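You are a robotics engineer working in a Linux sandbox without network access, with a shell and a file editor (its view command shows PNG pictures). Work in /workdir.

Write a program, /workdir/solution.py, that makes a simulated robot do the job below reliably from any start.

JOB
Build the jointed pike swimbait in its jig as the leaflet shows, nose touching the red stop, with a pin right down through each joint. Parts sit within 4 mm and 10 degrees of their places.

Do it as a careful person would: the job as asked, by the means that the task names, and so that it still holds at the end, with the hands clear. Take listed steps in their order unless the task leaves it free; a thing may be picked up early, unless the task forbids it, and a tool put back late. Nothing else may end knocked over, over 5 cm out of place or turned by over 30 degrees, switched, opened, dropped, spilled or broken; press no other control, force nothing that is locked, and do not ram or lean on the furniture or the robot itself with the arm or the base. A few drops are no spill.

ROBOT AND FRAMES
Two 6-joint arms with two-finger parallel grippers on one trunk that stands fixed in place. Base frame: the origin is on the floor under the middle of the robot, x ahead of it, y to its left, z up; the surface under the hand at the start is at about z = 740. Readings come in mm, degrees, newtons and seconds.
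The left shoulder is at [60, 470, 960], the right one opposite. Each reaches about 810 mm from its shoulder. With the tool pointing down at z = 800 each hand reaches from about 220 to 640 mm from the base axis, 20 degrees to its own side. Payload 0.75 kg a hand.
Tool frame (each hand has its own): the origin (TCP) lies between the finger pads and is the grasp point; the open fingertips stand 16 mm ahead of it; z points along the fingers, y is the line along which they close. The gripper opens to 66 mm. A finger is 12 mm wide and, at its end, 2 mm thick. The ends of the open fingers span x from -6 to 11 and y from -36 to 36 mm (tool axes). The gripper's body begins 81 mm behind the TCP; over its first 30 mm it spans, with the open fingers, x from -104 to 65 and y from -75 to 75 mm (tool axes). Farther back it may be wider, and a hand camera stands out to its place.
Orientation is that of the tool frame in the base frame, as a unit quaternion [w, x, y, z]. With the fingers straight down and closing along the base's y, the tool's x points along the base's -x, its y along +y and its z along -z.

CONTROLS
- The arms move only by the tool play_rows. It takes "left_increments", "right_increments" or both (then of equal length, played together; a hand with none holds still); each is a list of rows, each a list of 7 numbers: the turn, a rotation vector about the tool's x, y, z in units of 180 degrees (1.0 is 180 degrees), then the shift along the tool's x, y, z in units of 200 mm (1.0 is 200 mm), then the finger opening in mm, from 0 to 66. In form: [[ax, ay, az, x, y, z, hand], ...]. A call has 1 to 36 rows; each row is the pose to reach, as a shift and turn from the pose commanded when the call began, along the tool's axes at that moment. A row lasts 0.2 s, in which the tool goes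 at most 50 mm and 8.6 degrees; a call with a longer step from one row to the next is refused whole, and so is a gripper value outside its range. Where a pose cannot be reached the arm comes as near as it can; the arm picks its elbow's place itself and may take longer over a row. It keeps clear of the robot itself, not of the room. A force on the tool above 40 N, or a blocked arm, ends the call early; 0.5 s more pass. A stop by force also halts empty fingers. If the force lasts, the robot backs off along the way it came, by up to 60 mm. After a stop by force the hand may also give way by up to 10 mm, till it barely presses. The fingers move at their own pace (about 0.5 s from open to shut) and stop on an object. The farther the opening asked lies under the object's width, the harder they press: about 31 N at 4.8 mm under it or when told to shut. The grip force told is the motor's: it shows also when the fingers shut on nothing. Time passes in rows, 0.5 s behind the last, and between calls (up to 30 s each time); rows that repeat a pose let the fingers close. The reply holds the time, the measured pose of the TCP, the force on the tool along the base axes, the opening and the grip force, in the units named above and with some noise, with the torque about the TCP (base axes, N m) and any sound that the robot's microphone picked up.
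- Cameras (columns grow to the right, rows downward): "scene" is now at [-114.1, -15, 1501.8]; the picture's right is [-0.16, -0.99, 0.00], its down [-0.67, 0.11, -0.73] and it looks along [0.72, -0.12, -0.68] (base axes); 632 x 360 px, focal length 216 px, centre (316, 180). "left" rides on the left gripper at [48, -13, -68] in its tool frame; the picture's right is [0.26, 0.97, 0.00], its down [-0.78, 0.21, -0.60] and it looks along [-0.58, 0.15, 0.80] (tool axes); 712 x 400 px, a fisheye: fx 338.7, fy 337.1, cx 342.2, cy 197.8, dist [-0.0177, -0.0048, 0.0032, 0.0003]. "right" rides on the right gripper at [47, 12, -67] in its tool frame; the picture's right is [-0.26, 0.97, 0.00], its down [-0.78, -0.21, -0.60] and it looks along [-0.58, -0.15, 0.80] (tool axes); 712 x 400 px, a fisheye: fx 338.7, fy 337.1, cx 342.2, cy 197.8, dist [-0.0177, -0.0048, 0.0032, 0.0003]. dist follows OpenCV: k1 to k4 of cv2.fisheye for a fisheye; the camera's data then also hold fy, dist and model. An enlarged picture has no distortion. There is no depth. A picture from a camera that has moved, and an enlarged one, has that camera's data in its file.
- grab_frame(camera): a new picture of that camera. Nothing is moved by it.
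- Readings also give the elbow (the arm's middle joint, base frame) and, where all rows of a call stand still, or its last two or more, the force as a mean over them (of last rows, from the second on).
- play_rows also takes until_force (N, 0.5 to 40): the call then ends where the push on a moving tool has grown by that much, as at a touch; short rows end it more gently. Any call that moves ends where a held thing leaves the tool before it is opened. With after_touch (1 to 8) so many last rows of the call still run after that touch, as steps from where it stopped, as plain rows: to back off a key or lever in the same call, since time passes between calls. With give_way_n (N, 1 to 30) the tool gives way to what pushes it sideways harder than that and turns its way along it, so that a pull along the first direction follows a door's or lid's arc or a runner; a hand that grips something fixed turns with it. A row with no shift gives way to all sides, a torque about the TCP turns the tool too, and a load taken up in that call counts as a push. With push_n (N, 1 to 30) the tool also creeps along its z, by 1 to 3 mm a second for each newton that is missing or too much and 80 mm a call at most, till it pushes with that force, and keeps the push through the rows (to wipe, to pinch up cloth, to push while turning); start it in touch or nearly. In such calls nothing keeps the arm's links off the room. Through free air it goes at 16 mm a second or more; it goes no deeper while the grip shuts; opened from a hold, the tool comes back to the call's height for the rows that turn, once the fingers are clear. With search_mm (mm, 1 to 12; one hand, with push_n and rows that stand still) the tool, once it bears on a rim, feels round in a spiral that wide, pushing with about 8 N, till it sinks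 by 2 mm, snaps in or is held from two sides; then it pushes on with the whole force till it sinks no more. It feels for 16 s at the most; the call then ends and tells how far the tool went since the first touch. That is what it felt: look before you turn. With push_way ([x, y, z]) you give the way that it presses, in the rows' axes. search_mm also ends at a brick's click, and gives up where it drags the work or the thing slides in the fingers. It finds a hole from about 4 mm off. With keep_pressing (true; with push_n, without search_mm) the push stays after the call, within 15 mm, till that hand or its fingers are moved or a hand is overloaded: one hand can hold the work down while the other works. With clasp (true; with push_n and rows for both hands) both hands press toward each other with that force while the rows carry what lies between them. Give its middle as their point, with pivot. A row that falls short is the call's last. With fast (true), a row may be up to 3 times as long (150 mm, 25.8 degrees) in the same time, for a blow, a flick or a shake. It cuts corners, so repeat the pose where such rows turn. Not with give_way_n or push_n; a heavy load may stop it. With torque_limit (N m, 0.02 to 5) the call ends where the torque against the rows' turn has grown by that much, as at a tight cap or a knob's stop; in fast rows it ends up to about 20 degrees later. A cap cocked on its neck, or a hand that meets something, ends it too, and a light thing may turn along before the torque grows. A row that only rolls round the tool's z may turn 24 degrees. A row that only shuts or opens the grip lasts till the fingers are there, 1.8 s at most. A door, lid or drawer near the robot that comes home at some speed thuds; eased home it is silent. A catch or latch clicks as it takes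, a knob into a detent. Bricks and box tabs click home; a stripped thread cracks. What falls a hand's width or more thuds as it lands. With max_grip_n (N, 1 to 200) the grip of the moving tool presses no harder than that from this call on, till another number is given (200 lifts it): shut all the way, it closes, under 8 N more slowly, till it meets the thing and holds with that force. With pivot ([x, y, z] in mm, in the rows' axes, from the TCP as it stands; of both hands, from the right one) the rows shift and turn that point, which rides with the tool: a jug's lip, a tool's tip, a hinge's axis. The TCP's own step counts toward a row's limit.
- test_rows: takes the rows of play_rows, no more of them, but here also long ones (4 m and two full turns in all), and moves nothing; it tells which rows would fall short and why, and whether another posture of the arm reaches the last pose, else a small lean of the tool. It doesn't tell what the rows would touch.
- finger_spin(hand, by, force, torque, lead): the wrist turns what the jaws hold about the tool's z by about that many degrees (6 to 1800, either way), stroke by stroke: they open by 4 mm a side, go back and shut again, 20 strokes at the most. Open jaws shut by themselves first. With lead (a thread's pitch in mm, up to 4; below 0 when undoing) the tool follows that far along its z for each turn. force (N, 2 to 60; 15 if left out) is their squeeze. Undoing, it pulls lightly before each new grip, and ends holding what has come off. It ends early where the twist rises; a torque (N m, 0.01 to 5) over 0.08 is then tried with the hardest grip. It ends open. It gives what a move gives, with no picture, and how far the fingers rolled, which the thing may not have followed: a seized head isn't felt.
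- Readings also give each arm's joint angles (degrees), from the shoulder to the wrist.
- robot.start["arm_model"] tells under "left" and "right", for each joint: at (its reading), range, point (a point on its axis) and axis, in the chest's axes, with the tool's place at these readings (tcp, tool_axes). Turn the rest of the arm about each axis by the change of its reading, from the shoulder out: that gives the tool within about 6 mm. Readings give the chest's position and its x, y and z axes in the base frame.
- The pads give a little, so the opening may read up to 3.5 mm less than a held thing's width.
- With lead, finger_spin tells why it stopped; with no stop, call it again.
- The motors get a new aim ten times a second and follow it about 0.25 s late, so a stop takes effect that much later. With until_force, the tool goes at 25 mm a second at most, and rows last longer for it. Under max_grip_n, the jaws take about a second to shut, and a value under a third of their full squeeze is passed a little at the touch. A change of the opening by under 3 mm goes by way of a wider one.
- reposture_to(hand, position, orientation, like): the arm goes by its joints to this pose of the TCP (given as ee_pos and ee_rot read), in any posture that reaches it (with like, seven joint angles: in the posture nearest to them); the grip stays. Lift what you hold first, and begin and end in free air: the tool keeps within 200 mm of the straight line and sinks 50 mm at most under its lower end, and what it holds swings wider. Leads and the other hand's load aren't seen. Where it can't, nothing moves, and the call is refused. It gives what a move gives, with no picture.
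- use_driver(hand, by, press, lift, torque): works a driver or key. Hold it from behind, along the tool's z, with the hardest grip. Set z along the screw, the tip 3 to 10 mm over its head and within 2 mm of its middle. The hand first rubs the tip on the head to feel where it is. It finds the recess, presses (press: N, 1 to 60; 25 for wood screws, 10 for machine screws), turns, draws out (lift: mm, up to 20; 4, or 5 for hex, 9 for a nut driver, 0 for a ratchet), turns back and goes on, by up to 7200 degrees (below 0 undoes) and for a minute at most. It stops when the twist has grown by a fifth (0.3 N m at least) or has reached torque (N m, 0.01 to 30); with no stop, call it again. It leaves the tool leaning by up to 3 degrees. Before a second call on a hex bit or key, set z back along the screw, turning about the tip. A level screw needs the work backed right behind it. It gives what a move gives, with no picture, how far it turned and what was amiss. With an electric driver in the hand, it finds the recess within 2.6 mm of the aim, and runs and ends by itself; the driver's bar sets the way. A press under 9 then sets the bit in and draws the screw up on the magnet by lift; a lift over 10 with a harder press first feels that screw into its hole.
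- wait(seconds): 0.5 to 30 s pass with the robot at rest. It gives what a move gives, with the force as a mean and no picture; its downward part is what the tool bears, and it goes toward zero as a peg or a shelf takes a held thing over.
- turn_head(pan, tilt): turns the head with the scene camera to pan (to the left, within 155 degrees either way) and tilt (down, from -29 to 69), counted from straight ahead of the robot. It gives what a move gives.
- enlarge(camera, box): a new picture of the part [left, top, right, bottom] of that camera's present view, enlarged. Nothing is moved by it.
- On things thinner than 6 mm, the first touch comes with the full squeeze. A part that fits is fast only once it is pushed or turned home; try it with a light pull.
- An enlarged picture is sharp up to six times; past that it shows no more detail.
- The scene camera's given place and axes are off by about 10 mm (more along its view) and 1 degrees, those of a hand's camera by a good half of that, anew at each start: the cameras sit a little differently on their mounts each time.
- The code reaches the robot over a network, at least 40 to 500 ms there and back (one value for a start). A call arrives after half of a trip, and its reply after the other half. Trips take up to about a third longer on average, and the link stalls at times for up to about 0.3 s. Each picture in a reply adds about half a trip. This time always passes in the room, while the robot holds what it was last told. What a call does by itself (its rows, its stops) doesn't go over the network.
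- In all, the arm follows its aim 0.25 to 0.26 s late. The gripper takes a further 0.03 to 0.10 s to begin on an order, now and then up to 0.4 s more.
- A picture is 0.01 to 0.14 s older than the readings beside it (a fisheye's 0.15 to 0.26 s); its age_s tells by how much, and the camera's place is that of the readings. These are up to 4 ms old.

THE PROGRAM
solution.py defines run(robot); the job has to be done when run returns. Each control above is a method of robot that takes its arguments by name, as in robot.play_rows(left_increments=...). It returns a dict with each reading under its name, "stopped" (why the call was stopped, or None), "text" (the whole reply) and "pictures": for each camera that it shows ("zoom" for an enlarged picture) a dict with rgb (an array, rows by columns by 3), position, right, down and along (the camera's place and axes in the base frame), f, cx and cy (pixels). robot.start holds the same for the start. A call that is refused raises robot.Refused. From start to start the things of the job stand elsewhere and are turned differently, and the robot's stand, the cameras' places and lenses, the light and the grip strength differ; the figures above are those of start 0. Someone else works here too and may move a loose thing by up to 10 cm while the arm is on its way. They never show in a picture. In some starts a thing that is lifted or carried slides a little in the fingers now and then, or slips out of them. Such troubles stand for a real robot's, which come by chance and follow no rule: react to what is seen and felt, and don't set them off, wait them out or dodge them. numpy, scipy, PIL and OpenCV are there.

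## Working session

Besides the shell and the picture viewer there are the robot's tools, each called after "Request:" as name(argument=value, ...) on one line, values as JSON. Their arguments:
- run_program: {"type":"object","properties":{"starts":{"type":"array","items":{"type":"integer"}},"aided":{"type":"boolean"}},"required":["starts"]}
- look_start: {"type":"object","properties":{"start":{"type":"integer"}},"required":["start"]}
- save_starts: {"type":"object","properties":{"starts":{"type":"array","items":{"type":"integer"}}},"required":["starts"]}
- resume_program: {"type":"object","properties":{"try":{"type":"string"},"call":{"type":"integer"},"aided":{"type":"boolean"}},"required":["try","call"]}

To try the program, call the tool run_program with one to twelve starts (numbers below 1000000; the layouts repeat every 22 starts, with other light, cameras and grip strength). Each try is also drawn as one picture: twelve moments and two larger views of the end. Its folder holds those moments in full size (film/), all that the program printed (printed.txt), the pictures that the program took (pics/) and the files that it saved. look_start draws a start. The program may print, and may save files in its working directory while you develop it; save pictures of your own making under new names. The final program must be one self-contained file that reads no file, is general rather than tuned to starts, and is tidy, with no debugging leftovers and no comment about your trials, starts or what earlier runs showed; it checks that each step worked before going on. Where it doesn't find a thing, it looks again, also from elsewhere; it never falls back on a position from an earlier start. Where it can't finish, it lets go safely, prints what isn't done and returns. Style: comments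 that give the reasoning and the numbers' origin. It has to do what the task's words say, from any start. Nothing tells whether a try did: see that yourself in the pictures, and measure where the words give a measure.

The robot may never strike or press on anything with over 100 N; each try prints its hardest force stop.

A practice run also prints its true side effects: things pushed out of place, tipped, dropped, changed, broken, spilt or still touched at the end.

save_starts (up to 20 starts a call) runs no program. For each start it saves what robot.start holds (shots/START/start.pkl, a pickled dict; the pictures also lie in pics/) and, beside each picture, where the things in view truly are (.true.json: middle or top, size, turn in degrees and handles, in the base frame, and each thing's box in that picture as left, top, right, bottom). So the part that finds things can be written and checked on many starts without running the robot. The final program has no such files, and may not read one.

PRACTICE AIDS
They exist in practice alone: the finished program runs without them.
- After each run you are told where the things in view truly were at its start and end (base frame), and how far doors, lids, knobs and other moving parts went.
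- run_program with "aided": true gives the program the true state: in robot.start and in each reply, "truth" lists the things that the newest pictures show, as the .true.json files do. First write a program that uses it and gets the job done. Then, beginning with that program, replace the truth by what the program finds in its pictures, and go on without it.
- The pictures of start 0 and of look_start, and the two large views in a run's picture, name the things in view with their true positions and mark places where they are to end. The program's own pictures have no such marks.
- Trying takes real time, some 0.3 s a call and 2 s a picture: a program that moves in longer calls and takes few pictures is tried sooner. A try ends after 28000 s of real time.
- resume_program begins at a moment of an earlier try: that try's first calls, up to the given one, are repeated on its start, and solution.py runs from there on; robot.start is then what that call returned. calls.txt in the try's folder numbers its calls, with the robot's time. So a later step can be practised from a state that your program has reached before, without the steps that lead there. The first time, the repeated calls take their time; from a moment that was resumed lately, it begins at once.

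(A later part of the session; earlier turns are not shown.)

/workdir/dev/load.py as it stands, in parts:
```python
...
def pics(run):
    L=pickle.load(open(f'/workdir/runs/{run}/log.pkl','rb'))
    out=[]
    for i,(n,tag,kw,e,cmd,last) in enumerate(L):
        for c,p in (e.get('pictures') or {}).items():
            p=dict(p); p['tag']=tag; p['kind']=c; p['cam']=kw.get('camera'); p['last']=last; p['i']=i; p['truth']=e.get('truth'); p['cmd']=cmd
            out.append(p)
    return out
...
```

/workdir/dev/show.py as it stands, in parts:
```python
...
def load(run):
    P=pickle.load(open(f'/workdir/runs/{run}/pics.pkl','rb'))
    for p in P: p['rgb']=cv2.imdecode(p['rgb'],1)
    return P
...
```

Request:
run_program(starts=[20,21,186,187,188,189,190,191,192,193,194,195], aided=false)

```text
start 20: the program ran to its end; ended at 1022 s after 502 calls; force stops 0; side effects: none; picture: runs/041_start20/film.png
truly, at the start (base frame, mm): pike head middle [643.0, 323.0, 772.0], turned -177.0 degrees; pike chest segment middle [374.0, 165.0, 754.0], turned -115.0 degrees; pike belly segment middle [376.0, -18.0, 762.0], turned 13.0 degrees; pike tail segment middle [382.0, 294.0, 761.0], turned 84.0 degrees; hinge pin middle [559.0, -139.0, 772.0], turned -90.0 degrees; tail fin middle [600.0, 72.0, 774.0], turned -90.0 degrees; dorsal fin middle [600.0, -22.0, 779.0], turned -90.0 degrees; swimbait jig middle [485.0, 47.0, 771.0], turned -90.0 degrees; swimbait board middle [530.0, 50.0, 756.0], turned -90.0 degrees; black lead middle [521.0, -415.0, 742.0]
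truly, at the end (base frame, mm): pike head middle [485.0, 139.0, 790.0], turned -89.0 degrees; pike chest segment middle [486.0, 83.0, 791.0], turned -89.0 degrees; pike belly segment middle [485.0, 36.0, 791.0], turned -92.0 degrees; pike tail segment middle [484.0, -10.0, 790.0], turned -88.0 degrees; hinge pin middle [485.0, 108.0, 794.0], turned -14.0 degrees; hinge pin middle [486.0, 59.0, 794.0], turned -10.0 degrees; hinge pin middle [484.0, 13.0, 794.0], turned -11.0 degrees; tail fin middle [486.0, -57.0, 793.0], turned -87.0 degrees; dorsal fin middle [484.0, -12.0, 815.0], turned -88.0 degrees; yellow lead middle [520.0, -500.0, 742.0]; yellow lead middle [520.0, 515.0, 742.0]; black lead middle [521.0, 600.0, 742.0]; black lead middle [521.0, -415.0, 742.0]; yellow plug middle [648.0, -520.0, 747.0], turned -90.0 degrees; yellow plug middle [648.0, -480.0, 747.0], turned -90.0 degrees; black plug middle [646.0, -435.0, 747.0], turned -90.0 degrees
tail fin: the left arm was stopped (stopped in row 3 (left hand): the held thing left the tool; the commanded pose is now the measured one)
The swimbait is built.

start 21: the program ran to its end; ended at 794 s after 467 calls; force stops 0; side effects: none; picture: runs/041_start21/film.png
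truly, at the start (base frame, mm): pike head middle [443.0, 263.0, 772.0], turned -112.0 degrees; pike chest segment middle [477.0, 383.0, 773.0], turned -84.0 degrees; pike belly segment middle [444.0, -187.0, 773.0], turned -38.0 degrees; pike tail segment middle [562.0, 383.0, 772.0], turned -109.0 degrees; tail fin middle [600.0, 73.0, 774.0], turned -90.0 degrees; dorsal fin middle [600.0, -22.0, 779.0], turned -90.0 degrees; swimbait jig middle [485.0, 48.0, 771.0], turned -90.0 degrees; swimbait board middle [530.0, 50.0, 756.0], turned -90.0 degrees
truly, at the end (base frame, mm): pike head middle [482.0, 139.0, 790.0], turned -90.0 degrees; pike chest segment middle [483.0, 83.0, 791.0], turned -89.0 degrees; pike belly segment middle [486.0, 36.0, 791.0], turned -89.0 degrees; pike tail segment middle [486.0, -9.0, 790.0], turned -92.0 degrees; hinge pin middle [483.0, 108.0, 794.0], turned -10.0 degrees; hinge pin middle [484.0, 58.0, 794.0], turned -9.0 degrees; hinge pin middle [487.0, 14.0, 794.0], turned -99.0 degrees; tail fin middle [485.0, -56.0, 793.0], turned -91.0 degrees; dorsal fin middle [486.0, -12.0, 815.0], turned -94.0 degrees; yellow lead middle [520.0, 515.0, 742.0]; black lead middle [520.0, 600.0, 742.0]; yellow lead middle [521.0, -500.0, 742.0]; black lead middle [521.0, -415.0, 742.0]; yellow plug middle [648.0, 535.0, 747.0], turned -90.0 degrees; yellow plug middle [648.0, 495.0, 747.0], turned -90.0 degrees; black plug middle [645.0, 580.0, 747.0], turned -90.0 degrees
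The swimbait is built.

start 186: the program ran to its end; ended at 850 s after 510 calls; force stops 0; side effects: none; picture: runs/041_start186/film.png
truly, at the start (base frame, mm): pike head middle [556.0, 422.0, 761.0], turned 30.0 degrees; pike chest segment middle [488.0, 433.0, 754.0], turned 23.0 degrees; pike belly segment middle [441.0, -239.0, 773.0], turned -97.0 degrees; pike tail segment middle [414.0, 298.0, 772.0], turned -161.0 degrees; hinge pin middle [559.0, -139.0, 772.0], turned -90.0 degrees; hinge pin middle [559.0, -209.0, 772.0], turned -90.0 degrees; tail fin middle [600.0, 72.0, 774.0], turned -90.0 degrees; dorsal fin middle [600.0, -22.0, 779.0], turned -90.0 degrees; swimbait jig middle [485.0, 47.0, 771.0], turned -90.0 degrees; swimbait board middle [530.0, 50.0, 756.0], turned -90.0 degrees; swimbait leaflet middle [786.0, 109.0, 873.0], turned -85.0 degrees; black lead middle [521.0, -415.0, 742.0]
truly, at the end (base frame, mm): pike head middle [484.0, 139.0, 790.0], turned -89.0 degrees; pike chest segment middle [483.0, 83.0, 791.0], turned -90.0 degrees; pike belly segment middle [484.0, 36.0, 791.0], turned -89.0 degrees; pike tail segment middle [485.0, -9.0, 790.0], turned -89.0 degrees; hinge pin middle [484.0, 109.0, 794.0], turned -10.0 degrees; hinge pin middle [483.0, 58.0, 794.0], turned -12.0 degrees; hinge pin middle [485.0, 14.0, 794.0], turned -93.0 degrees; tail fin middle [485.0, -56.0, 793.0], turned -92.0 degrees; dorsal fin middle [485.0, -11.0, 815.0], turned -89.0 degrees; yellow lead middle [520.0, 515.0, 742.0]; yellow lead middle [520.0, -500.0, 742.0]; black lead middle [521.0, 600.0, 742.0]; black lead middle [521.0, -415.0, 742.0]; yellow plug middle [648.0, 535.0, 747.0], turned -90.0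 degrees; yellow plug middle [648.0, 495.0, 747.0], turned -90.0 degrees; black plug middle [646.0, 580.0, 747.0], turned -90.0 degrees
The swimbait is built.

start 187: the program ran to its end; ended at 840 s after 463 calls; force stops 0; side effects: none; picture: runs/041_start187/film.png
truly, at the start (base frame, mm): pike head middle [542.0, 358.0, 772.0], turned -123.0 degrees; pike chest segment middle [390.0, 219.0, 762.0], turned -96.0 degrees; pike belly segment middle [374.0, -109.0, 762.0], turned 102.0 degrees; pike tail segment middle [445.0, 352.0, 772.0], turned -168.0 degrees; tail fin middle [600.0, 72.0, 774.0], turned -90.0 degrees; dorsal fin middle [600.0, -22.0, 779.0], turned -90.0 degrees; swimbait jig middle [485.0, 47.0, 771.0], turned -90.0 degrees; swimbait board middle [530.0, 50.0, 756.0], turned -90.0 degrees
truly, at the end (base frame, mm): pike head middle [485.0, 139.0, 790.0], turned -90.0 degrees; pike chest segment middle [483.0, 83.0, 791.0], turned -90.0 degrees; pike belly segment middle [483.0, 36.0, 791.0], turned -90.0 degrees; pike tail segment middle [485.0, -9.0, 790.0], turned -89.0 degrees; hinge pin middle [484.0, 108.0, 794.0], turned -34.0 degrees; hinge pin middle [484.0, 59.0, 794.0], turned -11.0 degrees; hinge pin middle [484.0, 14.0, 794.0], turned -11.0 degrees; tail fin middle [485.0, -56.0, 793.0], turned -92.0 degrees; dorsal fin middle [485.0, -11.0, 815.0], turned -89.0 degrees; yellow lead middle [520.0, 515.0, 742.0]; black lead middle [521.0, 600.0, 742.0]; yellow lead middle [520.0, -500.0, 742.0]; black lead middle [521.0, -415.0, 742.0]; black plug middle [646.0, 580.0, 747.0], turned -90.0 degrees; yellow plug middle [648.0, 495.0, 747.0], turned -90.0 degrees; black plug middle [646.0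, 620.0, 747.0], turned -90.0 degrees
The swimbait is built.

start 188: the program ran to its end; ended at 690 s after 442 calls; force stops 0; side effects: none; picture: runs/041_start188/film.png
truly, at the start (base frame, mm): pike head middle [374.0, 257.0, 762.0], turned 27.0 degrees; pike chest segment middle [387.0, 66.0, 762.0], turned -85.0 degrees; pike belly segment middle [458.0, -197.0, 773.0], turned 14.0 degrees; pike tail segment middle [619.0, 375.0, 772.0], turned -97.0 degrees; hinge pin middle [559.0, -139.0, 772.0], turned -90.0 degrees; hinge pin middle [559.0, -174.0, 772.0], turned -90.0 degrees; tail fin middle [600.0, 72.0, 774.0], turned -90.0 degrees; dorsal fin middle [600.0, -22.0, 779.0], turned -90.0 degrees; swimbait jig middle [485.0, 47.0, 771.0], turned -90.0 degrees; swimbait board middle [530.0, 50.0, 756.0], turned -90.0 degrees; black lead middle [521.0, -415.0, 742.0]; yellow lead middle [520.0, -500.0, 742.0]; black plug middle [646.0, -395.0, 747.0], turned -90.0 degrees
truly, at the end (base frame, mm): pike head middle [482.0, 138.0, 790.0], turned -90.0 degrees; pike chest segment middle [482.0, 83.0, 791.0], turned -90.0 degrees; pike belly segment middle [483.0, 36.0, 791.0], turned -90.0 degrees; pike tail segment middle [484.0, -9.0, 790.0], turned -88.0 degrees; hinge pin middle [482.0, 108.0, 794.0], turned -11.0 degrees; hinge pin middle [482.0, 59.0, 794.0], turned -12.0 degrees; hinge pin middle [483.0, 14.0, 794.0], turned -99.0 degrees; tail fin middle [484.0, -56.0, 793.0], turned -91.0 degrees; dorsal fin middle [484.0, -11.0, 815.0], turned -88.0 degrees; yellow lead middle [520.0, 515.0, 742.0]; yellow lead middle [520.0, -500.0, 742.0]; black lead middle [521.0, 600.0, 742.0]; black lead middle [521.0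, -415.0, 742.0]; yellow plug middle [648.0, 535.0, 747.0], turned -90.0 degrees; black plug middle [646.0, 580.0, 747.0], turned -90.0 degrees; yellow plug middle [648.0, -520.0, 747.0], turned -90.0 degrees
The swimbait is built.

start 189: the program ran to its end; ended at 718 s after 453 calls; force stops 0; side effects: none; picture: runs/041_start189/film.png
truly, at the start (base frame, mm): pike head middle [388.0, 190.0, 761.0], turned -95.0 degrees; pike chest segment middle [593.0, 187.0, 773.0], turned -168.0 degrees; pike belly segment middle [377.0, -9.0, 762.0], turned 105.0 degrees; pike tail segment middle [526.0, 362.0, 772.0], turned 47.0 degrees; hinge pin middle [559.0, -139.0, 772.0], turned -90.0 degrees; tail fin middle [600.0, 72.0, 774.0], turned -90.0 degrees; dorsal fin middle [600.0, -22.0, 779.0], turned -90.0 degrees; swimbait jig middle [485.0, 47.0, 771.0], turned -90.0 degrees; swimbait board middle [530.0, 50.0, 756.0], turned -90.0 degrees; yellow lead middle [520.0, 515.0, 742.0]; black lead middle [521.0, -415.0, 742.0]
truly, at the end (base frame, mm): pike head middle [483.0, 138.0, 790.0], turned -89.0 degrees; pike chest segment middle [483.0, 83.0, 791.0], turned -89.0 degrees; pike belly segment middle [485.0, 36.0, 791.0], turned -89.0 degrees; pike tail segment middle [486.0, -10.0, 790.0], turned -92.0 degrees; hinge pin middle [483.0, 108.0, 794.0], turned -11.0 degrees; hinge pin middle [484.0, 58.0, 794.0], turned -10.0 degrees; hinge pin middle [486.0, 14.0, 794.0], turned -99.0 degrees; tail fin middle [484.0, -57.0, 793.0], turned -92.0 degrees; dorsal fin middle [485.0, -12.0, 815.0], turned -93.0 degrees; yellow lead middle [520.0, -500.0, 742.0]; yellow lead middle [520.0, 515.0, 742.0]; black lead middle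 [521.0, 600.0, 742.0]; black lead middle [521.0, -415.0, 742.0]; yellow plug middle [648.0, -520.0, 747.0], turned -90.0 degrees; yellow plug middle [648.0, 535.0, 747.0], turned -90.0 degrees; black plug middle [646.0, 580.0, 747.0], turned -90.0 degrees
belly: the right hand stays 8 mm off its goal
The swimbait is built.

start 190: the program ran to its end; ended at 985 s after 516 calls; force stops 0; side effects: none; picture: runs/041_start190/film.png
truly, at the start (base frame, mm): pike head middle [563.0, 397.0, 772.0], turned 90.0 degrees; pike chest segment middle [609.0, 250.0, 773.0], turned 28.0 degrees; pike belly segment middle [462.0, -167.0, 773.0], turned -158.0 degrees; pike tail segment middle [382.0, 182.0, 761.0], turned 31.0 degrees; tail fin middle [600.0, 123.0, 774.0], turned -90.0 degrees; dorsal fin middle [600.0, 28.0, 779.0], turned -90.0 degrees; swimbait jig middle [485.0, 98.0, 771.0], turned -90.0 degrees; swimbait board middle [530.0, 100.0, 756.0], turned -90.0 degrees; black lead middle [521.0, -365.0, 742.0]
truly, at the end (base frame, mm): pike head middle [483.0, 189.0, 790.0], turned -90.0 degrees; pike chest segment middle [483.0, 134.0, 791.0], turned -90.0 degrees; pike belly segment middle [484.0, 86.0, 791.0], turned -89.0 degrees; pike tail segment middle [486.0, 42.0, 790.0], turned -89.0 degrees; hinge pin middle [483.0, 159.0, 794.0], turned -123.0 degrees; hinge pin middle [483.0, 109.0, 794.0], turned -13.0 degrees; hinge pin middle [485.0, 64.0, 794.0], turned -91.0 degrees; tail fin middle [484.0, -6.0, 793.0], turned -93.0 degrees; dorsal fin middle [485.0, 39.0, 815.0], turned -90.0 degrees; yellow lead middle [520.0, 565.0, 742.0]; yellow lead middle [521.0, -450.0, 742.0]; black lead middle [520.0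, 650.0, 742.0]; black lead middle [521.0, -365.0, 742.0]; yellow plug middle [648.0, 545.0, 747.0], turned -90.0 degrees; yellow plug middle [648.0, 585.0, 747.0], turned -90.0 degrees; yellow plug middle [648.0, -470.0, 747.0], turned -90.0 degrees
tail: the tail has tipped over or been knocked out of its place
The swimbait is built.

start 191: the program ran to its end; ended at 839 s after 527 calls; force stops 0; side effects: none; picture: runs/041_start191/film.png
truly, at the start (base frame, mm): pike head middle [642.0, 346.0, 772.0], turned 132.0 degrees; pike chest segment middle [522.0, 270.0, 773.0], turned 71.0 degrees; pike belly segment middle [385.0, 31.0, 762.0], turned -169.0 degrees; pike tail segment middle [372.0, 176.0, 761.0], turned -134.0 degrees; hinge pin middle [559.0, -139.0, 772.0], turned -90.0 degrees; hinge pin middle [559.0, -174.0, 772.0], turned -90.0 degrees; hinge pin middle [559.0, -209.0, 772.0], turned -90.0 degrees; tail fin middle [600.0, 72.0, 774.0], turned -90.0 degrees; dorsal fin middle [600.0, -22.0, 779.0], turned -90.0 degrees; swimbait jig middle [485.0, 47.0, 771.0], turned -90.0 degrees; swimbait board middle [530.0, 50.0, 756.0], turned -90.0 degrees; yellow lead middle [520.0, -500.0, 742.0]
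truly, at the end (base frame, mm): pike head middle [483.0, 139.0, 790.0], turned -90.0 degrees; pike chest segment middle [482.0, 83.0, 791.0], turned -90.0 degrees; pike belly segment middle [483.0, 36.0, 791.0], turned -90.0 degrees; pike tail segment middle [482.0, -9.0, 790.0], turned -90.0 degrees; hinge pin middle [482.0, 108.0, 794.0], turned -11.0 degrees; hinge pin middle [482.0, 59.0, 794.0], turned -13.0 degrees; hinge pin middle [482.0, 14.0, 794.0], turned -10.0 degrees; tail fin middle [483.0, -56.0, 793.0], turned -89.0 degrees; dorsal fin middle [483.0, -11.0, 815.0], turned -90.0 degrees; yellow lead middle [520.0, 515.0, 742.0]; black lead middle [521.0, 600.0, 742.0]; yellow lead middle [520.0, -500.0, 742.0]; black lead middle [521.0, -415.0, 742.0]; yellow plug middle [648.0, 535.0, 747.0], turned -90.0 degrees; black plug middle [646.0, 580.0, 747.0], turned -90.0 degrees; yellow plug middle [648.0, 495.0, 747.0], turned -90.0 degrees
The swimbait is built.

start 192: the program ran to its end; ended at 831 s after 462 calls; force stops 0; side effects: none; picture: runs/041_start192/film.png
truly, at the start (base frame, mm): pike head middle [407.0, 291.0, 772.0], turned 54.0 degrees; pike chest segment middle [572.0, 289.0, 773.0], turned -9.0 degrees; pike belly segment middle [372.0, 95.0, 762.0], turned -109.0 degrees; pike tail segment middle [607.0, 371.0, 772.0], turned -136.0 degrees; hinge pin middle [559.0, -139.0, 772.0], turned -90.0 degrees; hinge pin middle [559.0, -174.0, 772.0], turned -90.0 degrees; hinge pin middle [559.0, -209.0, 772.0], turned -90.0 degrees; tail fin middle [600.0, 72.0, 774.0], turned -90.0 degrees; dorsal fin middle [600.0, -22.0, 779.0], turned -90.0 degrees; swimbait jig middle [485.0, 47.0, 771.0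], turned -90.0 degrees; swimbait board middle [530.0, 50.0, 756.0], turned -90.0 degrees; yellow lead middle [520.0, -500.0, 742.0]
truly, at the end (base frame, mm): pike head middle [482.0, 139.0, 790.0], turned -90.0 degrees; pike chest segment middle [482.0, 83.0, 791.0], turned -90.0 degrees; pike belly segment middle [482.0, 36.0, 791.0], turned -90.0 degrees; pike tail segment middle [483.0, -10.0, 790.0], turned -86.0 degrees; hinge pin middle [482.0, 108.0, 794.0], turned -11.0 degrees; hinge pin middle [483.0, 58.0, 794.0], turned -11.0 degrees; hinge pin middle [482.0, 13.0, 794.0], turned -11.0 degrees; tail fin middle [485.0, -57.0, 793.0], turned -89.0 degrees; dorsal fin middle [483.0, -12.0, 815.0], turned -86.0 degrees; yellow lead middle [520.0, -500.0, 742.0]; yellow lead middle [520.0, 515.0, 742.0]; black lead middle [521.0, 600.0, 742.0]; black lead middle [521.0, -415.0, 742.0]; yellow plug middle [648.0, -520.0, 747.0], turned -90.0 degrees; yellow plug middle [648.0, -480.0, 747.0], turned -90.0 degrees; yellow plug middle [648.0, 535.0, 747.0], turned -90.0 degrees
head: the left arm was stopped (stopped in row 8 (left hand): the held thing left the tool; the commanded pose is now the measured one)
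The swimbait is built.

start 193: the program ran to its end; ended at 653 s after 413 calls; force stops 0; side effects: none; picture: runs/041_start193/film.png
truly, at the start (base frame, mm): pike head middle [615.0, 177.0, 772.0], turned 123.0 degrees; pike chest segment middle [633.0, 348.0, 773.0], turned -179.0 degrees; pike belly segment middle [368.0, -11.0, 762.0], turned 29.0 degrees; pike tail segment middle [461.0, 240.0, 772.0], turned -57.0 degrees; hinge pin middle [559.0, -174.0, 772.0], turned -90.0 degrees; hinge pin middle [559.0, -209.0, 772.0], turned -90.0 degrees; tail fin middle [600.0, 72.0, 774.0], turned -90.0 degrees; dorsal fin middle [600.0, -22.0, 779.0], turned -90.0 degrees; swimbait jig middle [485.0, 47.0, 771.0], turned -90.0 degrees; black lead middle [521.0, -415.0, 742.0]; swimbait board middle [530.0, 50.0, 756.0], turned -90.0 degrees; yellow lead middle [520.0, -500.0, 742.0]; black plug middle [646.0, -395.0, 747.0], turned -90.0 degrees; black plug middle [646.0, -435.0, 747.0], turned -90.0 degrees; yellow plug middle [648.0, -480.0, 747.0], turned -90.0 degrees
truly, at the end (base frame, mm): pike head middle [484.0, 139.0, 790.0], turned -90.0 degrees; pike chest segment middle [484.0, 83.0, 791.0], turned -90.0 degrees; pike belly segment middle [485.0, 36.0, 791.0], turned -90.0 degrees; pike tail segment middle [486.0, -9.0, 790.0], turned -89.0 degrees; hinge pin middle [484.0, 108.0, 794.0], turned -11.0 degrees; hinge pin middle [484.0, 59.0, 794.0], turned -11.0 degrees; hinge pin middle [485.0, 14.0, 794.0], turned -100.0 degrees; tail fin middle [486.0, -56.0, 793.0], turned -91.0 degrees; dorsal fin middle [486.0, -11.0, 815.0], turned -89.0 degrees; yellow lead middle [520.0, -500.0, 742.0]; yellow lead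 middle [520.0, 515.0, 742.0]; black lead middle [521.0, 600.0, 742.0]; black lead middle [521.0, -415.0, 742.0]; yellow plug middle [648.0, -520.0, 747.0], turned -90.0 degrees; yellow plug middle [648.0, -480.0, 747.0], turned -90.0 degrees; black plug middle [646.0, -435.0, 747.0], turned -90.0 degrees
The swimbait is built.

start 194: the program ran to its end; ended at 899 s after 530 calls; force stops 0; side effects: none; picture: runs/041_start194/film.png
truly, at the start (base frame, mm): pike head middle [370.0, 156.0, 752.0], turned -80.0 degrees; pike chest segment middle [538.0, 409.0, 762.0], turned 165.0 degrees; pike belly segment middle [364.0, 84.0, 753.0], turned -108.0 degrees; pike tail segment middle [417.0, 341.0, 772.0], turned -68.0 degrees; tail fin middle [600.0, 72.0, 774.0], turned -90.0 degrees; dorsal fin middle [600.0, -22.0, 779.0], turned -90.0 degrees; swimbait jig middle [485.0, 47.0, 771.0], turned -90.0 degrees; swimbait board middle [530.0, 50.0, 756.0], turned -90.0 degrees
truly, at the end (base frame, mm): pike head middle [483.0, 139.0, 790.0], turned -90.0 degrees; pike chest segment middle [484.0, 83.0, 791.0], turned -90.0 degrees; pike belly segment middle [483.0, 36.0, 791.0], turned -91.0 degrees; pike tail segment middle [484.0, -10.0, 790.0], turned -88.0 degrees; hinge pin middle [483.0, 108.0, 794.0], turned -11.0 degrees; hinge pin middle [483.0, 58.0, 794.0], turned -10.0 degrees; hinge pin middle [483.0, 14.0, 794.0], turned -12.0 degrees; tail fin middle [484.0, -57.0, 794.0], turned -91.0 degrees; dorsal fin middle [484.0, -12.0, 815.0], turned -87.0 degrees; yellow lead middle [520.0, 515.0, 742.0]; yellow lead middle [520.0, -500.0, 742.0]; black lead middle [521.0, 600.0, 742.0]; black lead middle [521.0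, -415.0, 742.0]; yellow plug middle [648.0, 535.0, 747.0], turned -90.0 degrees; black plug middle [646.0, 580.0, 747.0], turned -90.0 degrees; yellow plug middle [648.0, 495.0, 747.0], turned -90.0 degrees
belly: the left arm was stopped (stopped in row 6 (left hand): the held thing left the tool; the commanded pose is now the measured one)
The swimbait is built.

start 195: the program ran to its end; ended at 833 s after 410 calls; force stops 0; side effects: none; picture: runs/041_start195/film.png
truly, at the start (base frame, mm): pike head middle [587.0, 369.0, 772.0], turned 106.0 degrees; pike chest segment middle [471.0, 361.0, 773.0], turned -125.0 degrees; pike belly segment middle [380.0, -3.0, 762.0], turned -105.0 degrees; pike tail segment middle [389.0, 97.0, 761.0], turned 151.0 degrees; hinge pin middle [559.0, -139.0, 772.0], turned -90.0 degrees; hinge pin middle [559.0, -174.0, 772.0], turned -90.0 degrees; hinge pin middle [559.0, -209.0, 772.0], turned -90.0 degrees; tail fin middle [600.0, 72.0, 774.0], turned -90.0 degrees; dorsal fin middle [600.0, -22.0, 779.0], turned -90.0 degrees; swimbait jig middle [485.0, 47.0, 771.0], turned -90.0 degrees; swimbait board middle [530.0, 50.0, 756.0], turned -90.0 degrees; black lead middle [521.0, -415.0, 742.0]
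truly, at the end (base frame, mm): pike head middle [484.0, 139.0, 790.0], turned -89.0 degrees; pike chest segment middle [484.0, 83.0, 791.0], turned -89.0 degrees; pike belly segment middle [485.0, 36.0, 791.0], turned -89.0 degrees; pike tail segment middle [487.0, -10.0, 790.0], turned -91.0 degrees; hinge pin middle [484.0, 108.0, 794.0], turned -10.0 degrees; hinge pin middle [484.0, 58.0, 794.0], turned -10.0 degrees; hinge pin middle [486.0, 14.0, 794.0], turned -100.0 degrees; tail fin middle [485.0, -57.0, 793.0], turned -92.0 degrees; dorsal fin middle [486.0, -12.0, 815.0], turned -93.0 degrees; yellow lead middle [520.0, 515.0, 742.0]; yellow lead middle [520.0, -500.0, 742.0]; black lead middle [521.0, 600.0, 742.0]; black lead middle [521.0, -415.0, 742.0]; yellow plug middle [648.0, 535.0, 747.0], turned -90.0 degrees; black plug middle [646.0, 580.0, 747.0], turned -90.0 degrees; yellow plug middle [648.0, 495.0, 747.0], turned -90.0 degrees
The swimbait is built.
```

View /workdir/runs/041_start20/film.png

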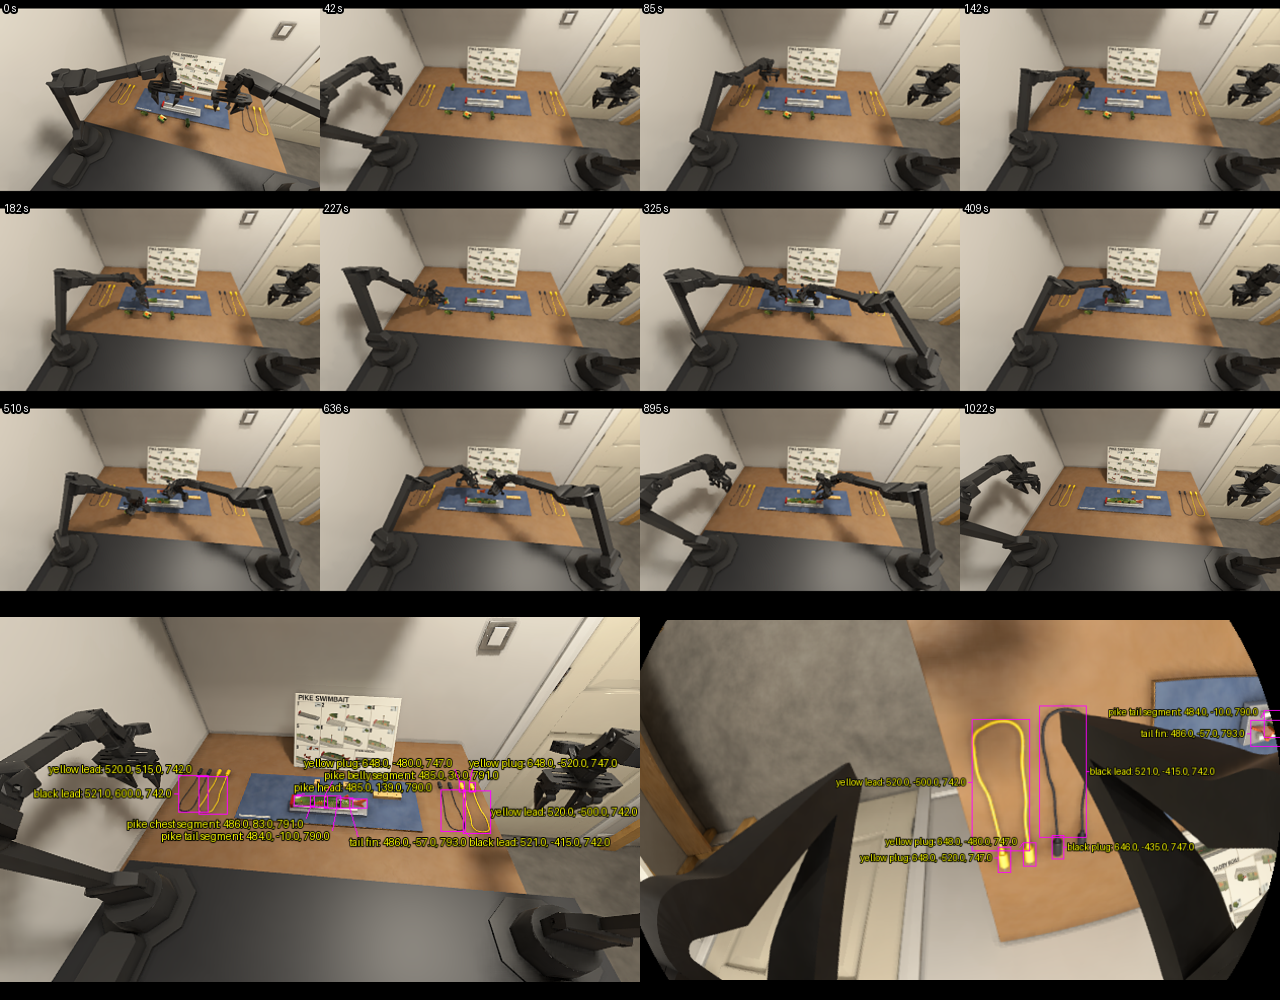

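View /workdir/runs/041_start190/film.png

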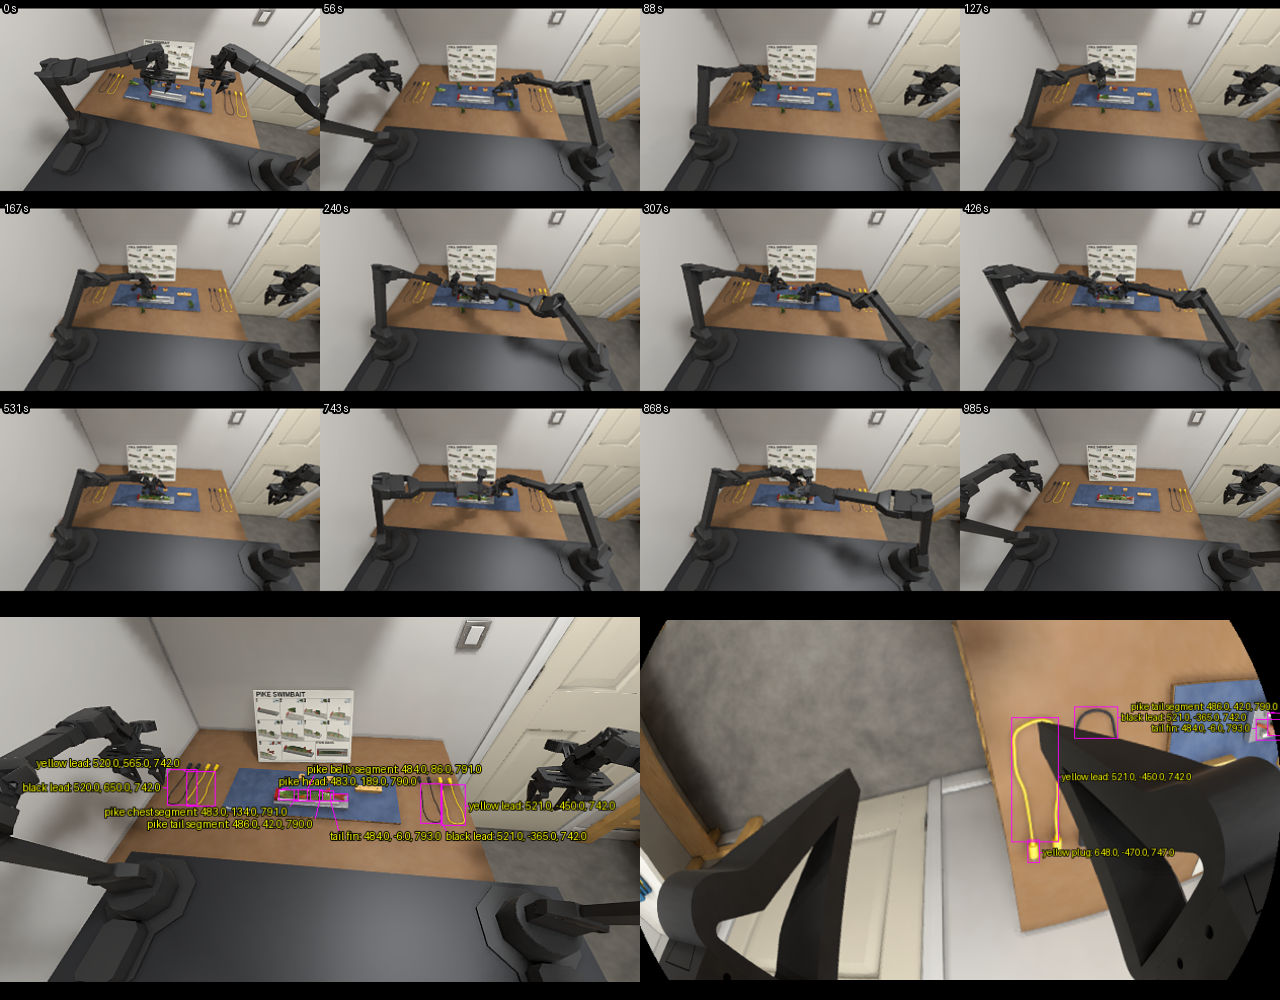

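```bash
cd /workdir; ls runs/041_start190 runs/041_start190/film; ls runs/041_start190/pics | wc -l; head -5 runs/041_start190/calls.txt | cut -c1-200
```

```text
runs/041_start190:
calls.txt
film
film.png
pics
printed.txt
solution.py

runs/041_start190/film:
00_0s.png
01_56s.png
02_88s.png
03_127s.png
04_167s.png
05_240s.png
06_307s.png
07_426s.png
08_531s.png
09_743s.png
10_868s.png
11_985s.png
242
1 3.3 s play_rows
2 6.8 s play_rows
3 8.2 s turn_head
4 8.7 s grab_frame
5 9.2 s enlarge
```

```bash
cd /workdir; ls runs/041_start190/pics | tail -12; python3 - <<'E'
import glob,cv2,numpy as np
rows=[]
for s in [20,21]+list(range(186,196)):
    fs=sorted(glob.glob(f'runs/041_start{s}/pics/*zoom*.png'))[-4:]
    ims=[cv2.imread(f) for f in fs]
    ims=[cv2.resize(i,(400,int(400*i.shape[0]/i.shape[1])),interpolation=cv2.INTER_AREA) for i in ims]
    h=max(i.shape[0] for i in ims)
    r=np.hstack([np.pad(i,((0,h-i.shape[0]),(0,0),(0,0))) for i in ims]); cv2.putText(r,str(s),(5,20),0,0.7,(0,255,255),2); rows.append(r)
cv2.imwrite('pics/end_a.png',np.vstack(rows[:6])); cv2.imwrite('pics/end_b.png',np.vstack(rows[6:]))
E
```

```text
557_left.json
557_left.png
558_zoom.json
558_zoom.png
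559_zoom.json
559_zoom.png
561_right.json
561_right.png
562_zoom.json
562_zoom.png
563_zoom.json
563_zoom.png
```

View /workdir/pics/end_a.png

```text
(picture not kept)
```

View /workdir/pics/end_b.png

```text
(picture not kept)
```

```bash
cd /workdir && cat src/c_parts.py | sed -n 1,143p
```

```text
# ---------------------------------------------------------------------------------------------
# The kit, measured in close pictures. Each part's x runs from nose to tail and its z upward.
# ---------------------------------------------------------------------------------------------

EYE_X = 5.3  # the hole in a tongue, from the tongue's tip
HOLE_X = {'head': 67.0, 'chest': 55.5, 'belly': 50.5}  # the pin's hole over a fork
SEAT_Z = 40.5  # the floor of the recess round that hole, on which the pin's head comes to rest
PIN_HEAD, PIN_LENGTH = 6.0, 42.0
DORSAL_SLOT_X, BEAD_SLOT_X = 28.3, 47.1


def oval(half_width, top, bottom, floor=0.0):
    """A segment's cross-section: a superellipse of power 2.7 with a flat underside."""
    u, v = circle(0, 0, 1, 48).T
    u, v = np.sign(u) * abs(u) ** (2 / 2.7), np.sign(v) * abs(v) ** (2 / 2.7)
    return np.c_[half_width * u, np.maximum((top + bottom + (top - bottom) * v) / 2, floor)]


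def segment_shape(name, sections):
    shape, end = Shape(), sections[-1][0]
    shape.loft([ring(oval(*section), 0, x) for x, *section in sections])
    if name != 'head':
        shape.box(0, 15, -5.2, 5.2, 13, 26.9)
        shape.cut(circle(EYE_X, 0, 2.65), 2, 12, 28)
    if name == 'tail':
        shape.cut(rectangle(DORSAL_SLOT_X - 7.7, DORSAL_SLOT_X + 7.7, -2.36, 2.36), 2, 26, 50)
        shape.cut(rectangle(BEAD_SLOT_X - 3.8, BEAD_SLOT_X + 3.8, -3.85, 3.85), 2, 11.3, 50)
        shape.cut(rectangle(BEAD_SLOT_X, end + 1, -1.78, 1.78), 2, 11.3, 50)
    else:
        shape.cut(rectangle(HOLE_X[name] - 5.8, end + 1, 12, 28), 1, -20, 20)
        shape.cut(circle(HOLE_X[name], 0, 4.15), 2, SEAT_Z, 50)
        shape.cut(circle(HOLE_X[name], 0, 2.05), 2, 3, SEAT_Z)
    return shape.done()


def rod(stations):
    return [ring(circle(0, 0, radius), 2, z) for z, radius in stations]


def pin_shape():
    """Its origin is on top of the head."""
    shape = Shape(0.7)
    shape.loft(rod([(-PIN_HEAD, 3.4), (0.5 - PIN_HEAD, 3.6), (-0.5, 3.6), (0, 3.4)]))
    shape.loft(rod([(6 - PIN_LENGTH, 1.75), (-PIN_HEAD, 1.75)]), rims=())
    barbed_point = rod([(-PIN_LENGTH, 0.4), (3.2 - PIN_LENGTH, 1.9), (6 - PIN_LENGTH, 1.75)])
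    shape.loft(barbed_point, rims=(0,))
    return shape.done()


def tail_fin_shape():
    """Its origin is in the middle of the bead. The upper lobe is the longer one."""
    shape, notch = Shape(), [43.1, -1.6]
    shape.loft(rod([(-10.3, 1.75), (-9.85, 2.8), (-8.8, 3.25), (8.8, 3.25), (9.85, 2.8), (10.3, 1.75)]), rims=(1, 4))
    shape.box(2, 10, -1.2, 1.2, -9.5, 8.5)
    root = [[10, -8.4], [24.2, -10.5], notch, [25.8, 10.2], [10, 7.9]]
    upper = [[25.8, -1.6], notch, [58.5, 19.3], [54.4, 23.7], [25.8, 10.2]]
    lower = [[24.2, -1.6], notch, [56.4, -17.1], [55.8, -18.8], [52.2, -20.2], [24.2, -10.5]]
    for piece in (root, upper, lower):
        shape.prism(piece, 1, -1.84, 1.84)
    return shape.done()


def dorsal_fin_shape():
    """Its origin is where the tab meets the blade."""
    shape = Shape()
    shape.box(-7.3, 7.3, -1.6, 1.6, -15, 0)
    shape.prism([[-10.6, 0], [3.1, 16.6], [9.8, 20.4], [12.1, 19.4], [14.3, 11.4], [12.8, 0]], 1, -1.75, 1.75)
    return shape.done()


SHAPES = {
    'head': segment_shape('head', [(0, 4.15, 17.0, 9.95), (7.9, 8.05, 21.7, 4.6), (19.9, 10.35, 26.45, 0.4),
                                   (33.8, 12.4, 32.4, -2.5), (53.6, 13.65, 39.95, -2.2), (73.5, 14.05, 43.2, -2.1)]),
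    'chest': segment_shape('chest', [(14.9, 14.0, 43.05, -2.2), (38, 13.9, 44.8, -2.6), (62, 14.0, 45.15, -2.2)]),
    'belly': segment_shape('belly', [(14.9, 14.0, 44.85, -2.4), (35, 13.5, 44.3, -2.4), (57, 12.6, 42.7, -2.4)]),
    'tail': segment_shape('tail', [(15, 12.5, 42.6, -2.3), (36, 10.8, 37.6, -2.3), (56, 8.0, 32.5, 4.5, 7.3)]),
    'pin': pin_shape(),
    'tail fin': tail_fin_shape(),
    'dorsal fin': dorsal_fin_shape(),
}
SEGMENTS = ('head', 'chest', 'belly', 'tail')

# The bench is the board with all that is fixed to it. Its origin is on the floor of the jig's
# channel at the face of the red stop, its x runs along the channel and its y away from the robot.
TABLE_Z, BOARD_Z, CHANNEL_Z = 740.0, 751.4, 768.7
BOARD = (-213.0, 467.0, -75.4, 165.2)
HOLDERS = {'pin 1': (317.3, 75.2, 23.5), 'pin 2': (352.3, 75.2, 23.5), 'pin 3': (387.3, 75.2, 23.5),
           'tail fin': (76, 115, 4.5), 'dorsal fin': (197.5, 115, 7)}
# The wooden blocks that hold the pins, the tail fin and the dorsal fin: from and to x and y, and the top.
BLOCKS = ((299.2, 405.4, 63.1, 87.4, -1.1), (64.2, 85.1, 103.5, 127.5, 4.6), (180.9, 213.1, 103.5, 127.5, 0.7))


def bench_shape():
    shape, foot = Shape(2.5), BOARD_Z - CHANNEL_Z
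    shape.box(-13.8, 272, -35, 35, foot, 0)
    shape.box(-11.4, 0, -23.9, 23.9, 0, 21.6)
    for side in (-1, 1):
        rail = np.array([[14.9, 0], [24.3, 0], [24.3, 9], [16.8, 9], [14.9, 5.5]])
        shape.prism(rail * [side, 1], 0, 0, 237)
    for *outline, top in BLOCKS:
        shape.box(*outline, foot, top)
    shape.spacing = 8
    shape.box(*BOARD, foot - 1.5, foot)  # of the board, only the blue mat's edge shows well
    return shape.done()


def plain_boxes(*boxes):
    shape = Shape(1000)
    for bounds in boxes:
        shape.box(*bounds)
    return shape.done()


def woodwork_shape():
    """The bare wood of the blocks and of the board's sides, with a margin of 2.5 mm."""
    (x0, x1, y0, y1), table, foot = BOARD, TABLE_Z - CHANNEL_Z, BOARD_Z - CHANNEL_Z
    sides = [(x0, x1, y, y, table, foot - 3) for y in (y0, y1)] + [(x, x, y0, y1, table, foot - 3) for x in (x0, x1)]
    blocks = [(*outline, foot, top) for *outline, top in BLOCKS]
    return plain_boxes(*np.array(sides + blocks) + [-2.5, 2.5] * 3)


def finger_shape(side):
    """A finger in the tool's frame with the gripper shut; only the edges of its last 40 mm are used."""
    def section(z, x0, x1, inner, outer):
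        return ring(rectangle(x0, x1, side * inner, side * outer), 2, z)

    shape, tip, root = Shape(), section(16, -2.4, 7.7, 0, 1), section(-25, -17.2, 15.5, 4.1, 20)
    shape.add_solid([tip, root])
    shape.add_solid([root, section(-32, -19.7, 22.5, 4.1, 23), section(-41, -22, 26.5, 4.1, 25),
                     section(-53, -23, 21.5, 5.1, 26)])
    shape.add_edge(tip)
    for a, b in zip(tip, root):
        shape.add_edge([a, b])
    shape.done()
    for x in (-7.2, 5.9):  # the rim of the opening in its inner face
        shape.add_edge([[1.2, side * 1.85, -2.4], [x, side * 4.1, -25]])
    return shape


BENCH, WOODWORK = bench_shape(), woodwork_shape()
FINGERS = {side: finger_shape(side) for side in (-1, 1)}
```

```bash
cd /workdir && python3 - <<'E'
import pickle,glob,numpy as np
for d in sorted(glob.glob('runs/039*')+glob.glob('runs/040*')):
    P=pickle.load(open(d+'/pics.pkl','rb')); T={}; j0=None
    for p in P:
        for t in p['truth'] or []:
            if t['name']=='swimbait jig' and j0 is None: j0=t
            if 'yaw' in t: T[t['name']]=t
    j=T['swimbait jig']; a=np.radians(j['yaw']+90); R=np.array([[np.cos(a),np.sin(a)],[-np.sin(a),np.cos(a)]])
    print(d[5:],'jig moved',np.subtract(j['centre'],j0['centre'])[:2],j['yaw'],*[(R@np.subtract(T[k]['centre'],j['centre'])[:2]).round(1) for k in('pike head','pike chest segment','pike belly segment','pike tail segment','tail fin','dorsal fin')])
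E
```

```text
039_start164 jig moved [0. 1.] -90.0 [-1. 91.] [-1. 35.] [ -1. -13.] [  1. -58.] [   2. -105.] [  1. -60.]
039_start165 jig moved [0. 0.] -90.0 [ 0. 92.] [-2. 36.] [ -2. -11.] [ -2. -57.] [   0. -104.] [ -2. -59.]
039_start166 jig moved [0. 1.] -90.0 [-2. 91.] [-2. 35.] [ -1. -12.] [ -1. -57.] [  -2. -105.] [ -2. -59.]
039_start167 jig moved [0. 1.] -90.0 [-2. 91.] [-1. 36.] [ -1. -12.] [  0. -56.] [   1. -104.] [  0. -59.]
039_start168 jig moved [0. 0.] -90.0 [-2. 91.] [-2. 36.] [ -2. -12.] [  0. -56.] [  -1. -104.] [  0. -59.]
039_start169 jig moved [0. 0.] -90.0 [-1. 91.] [-1. 36.] [  1. -12.] [  2. -56.] [   0. -104.] [  2. -59.]
039_start170 jig moved [0. 1.] -90.0 [-2. 91.] [-2. 35.] [ -1. -12.] [  0. -57.] [   0. -104.] [  0. -59.]
039_start171 jig moved [0. 1.] -90.0 [-2. 91.] [-1. 35.] [  0. -12.] [  1. -57.] [   1. -104.] [  1. -59.]
039_start172 jig moved [0. 1.] -90.0 [-3. 91.] [-2. 35.] [ -1. -12.] [  0. -57.] [   0. -104.] [  0. -59.]
039_start173 jig moved [0. 1.] -90.0 [ 0. 91.] [ 0. 35.] [  0. -12.] [  1. -57.] [   1. -104.] [  1. -59.]
039_start176 jig moved [0. 1.] -90.0 [-2. 91.] [-2. 35.] [ -1. -12.] [  1. -57.] [   1. -104.] [  1. -59.]
039_start177 jig moved [0. 1.] -90.0 [-2. 91.] [-2. 35.] [ -2. -12.] [  1. -57.] [   1. -104.] [  1. -60.]
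040_start178 jig moved [-2. -1.] -90.0 [ 1. 92.] [-1. 36.] [ -1. -11.] [ -1. -56.] [   0. -104.] [ -1. -59.]
040_start179 jig moved [0. 1.] -90.0 [-2. 91.] [-1. 35.] [ -1. -12.] [  0. -57.] [   0. -104.] [  1. -59.]
040_start180 jig moved [1. 1.] -90.0 [-1. 91.] [-1. 36.] [ -2. -12.] [ -3. -57.] [  -1. -104.] [ -3. -59.]
040_start181 jig moved [1. 1.] -90.0 [-2. 91.] [-2. 36.] [ -2. -13.] [ -2. -58.] [-55. -61.] [114. -70.]
040_start182 jig moved [0. 1.] -90.0 [-2. 91.] [-2. 35.] [ -2. -13.] [ -2. -58.] [-55. -70.] [115. -70.]
040_start183 jig moved [-1.  0.] -90.0 [-1. 91.] [ 0. 36.] [  0. -11.] [  1. -57.] [   1. -104.] [  0. -59.]
040_start184 jig moved [1. 0.] -90.0 [-1. 92.] [ 0. 36.] [  2. -11.] [  2. -56.] [   1. -103.] [  2. -59.]
040_start185 jig moved [-1.  0.] -90.0 [-1. 91.] [-2. 35.] [ -1. -12.] [  1. -58.] [   1. -105.] [  1. -60.]
```

```bash
cd /workdir && for s in 20 189 190 192 194; do echo "== $s"; python3 - $s <<'E'
import sys,glob,json,os
s=sys.argv[1]
out=[]
for f in sorted(glob.glob(f'runs/041_start{s}/pics/*.json')):
    j=json.load(open(f))
    p=j.get('position') or j.get('pos')
    if p and p[2]>1400: out.append(os.path.basename(f)[:-5])
print(out)
E
done; cat runs/041_start190/pics/558_zoom.json | head -c 600
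```

```text
== 20
['000_scene', '005_scene', '006_zoom', '007_zoom', '008_zoom', '010_zoom', '034_zoom', '382_zoom', '383_zoom', '384_zoom', '385_zoom']
== 189
['000_scene', '005_scene', '006_zoom', '007_zoom', '008_zoom', '010_zoom']
== 190
['000_scene', '005_scene', '006_zoom', '007_zoom', '008_zoom', '010_zoom', '311_zoom', '312_zoom', '313_zoom', '314_zoom', '315_zoom', '554_zoom', '555_zoom']
== 192
['000_scene', '005_scene', '006_zoom', '007_zoom', '008_zoom', '010_zoom', '047_zoom', '469_zoom', '470_zoom']
== 194
['000_scene', '005_scene', '006_zoom', '007_zoom', '008_zoom', '193_zoom', '194_zoom', '195_zoom', '538_zoom', '539_zoom']
{"position": [396.2, 124.0, 924.0], "right": [-0.0026, 0.9943, -0.106], "down": [0.5912, 0.087, 0.8019], "along": [0.8065, -0.0606, -0.588], "f": 498.8, "cx": 18.8, "cy": 500.9, "age_s": 0.159}
```

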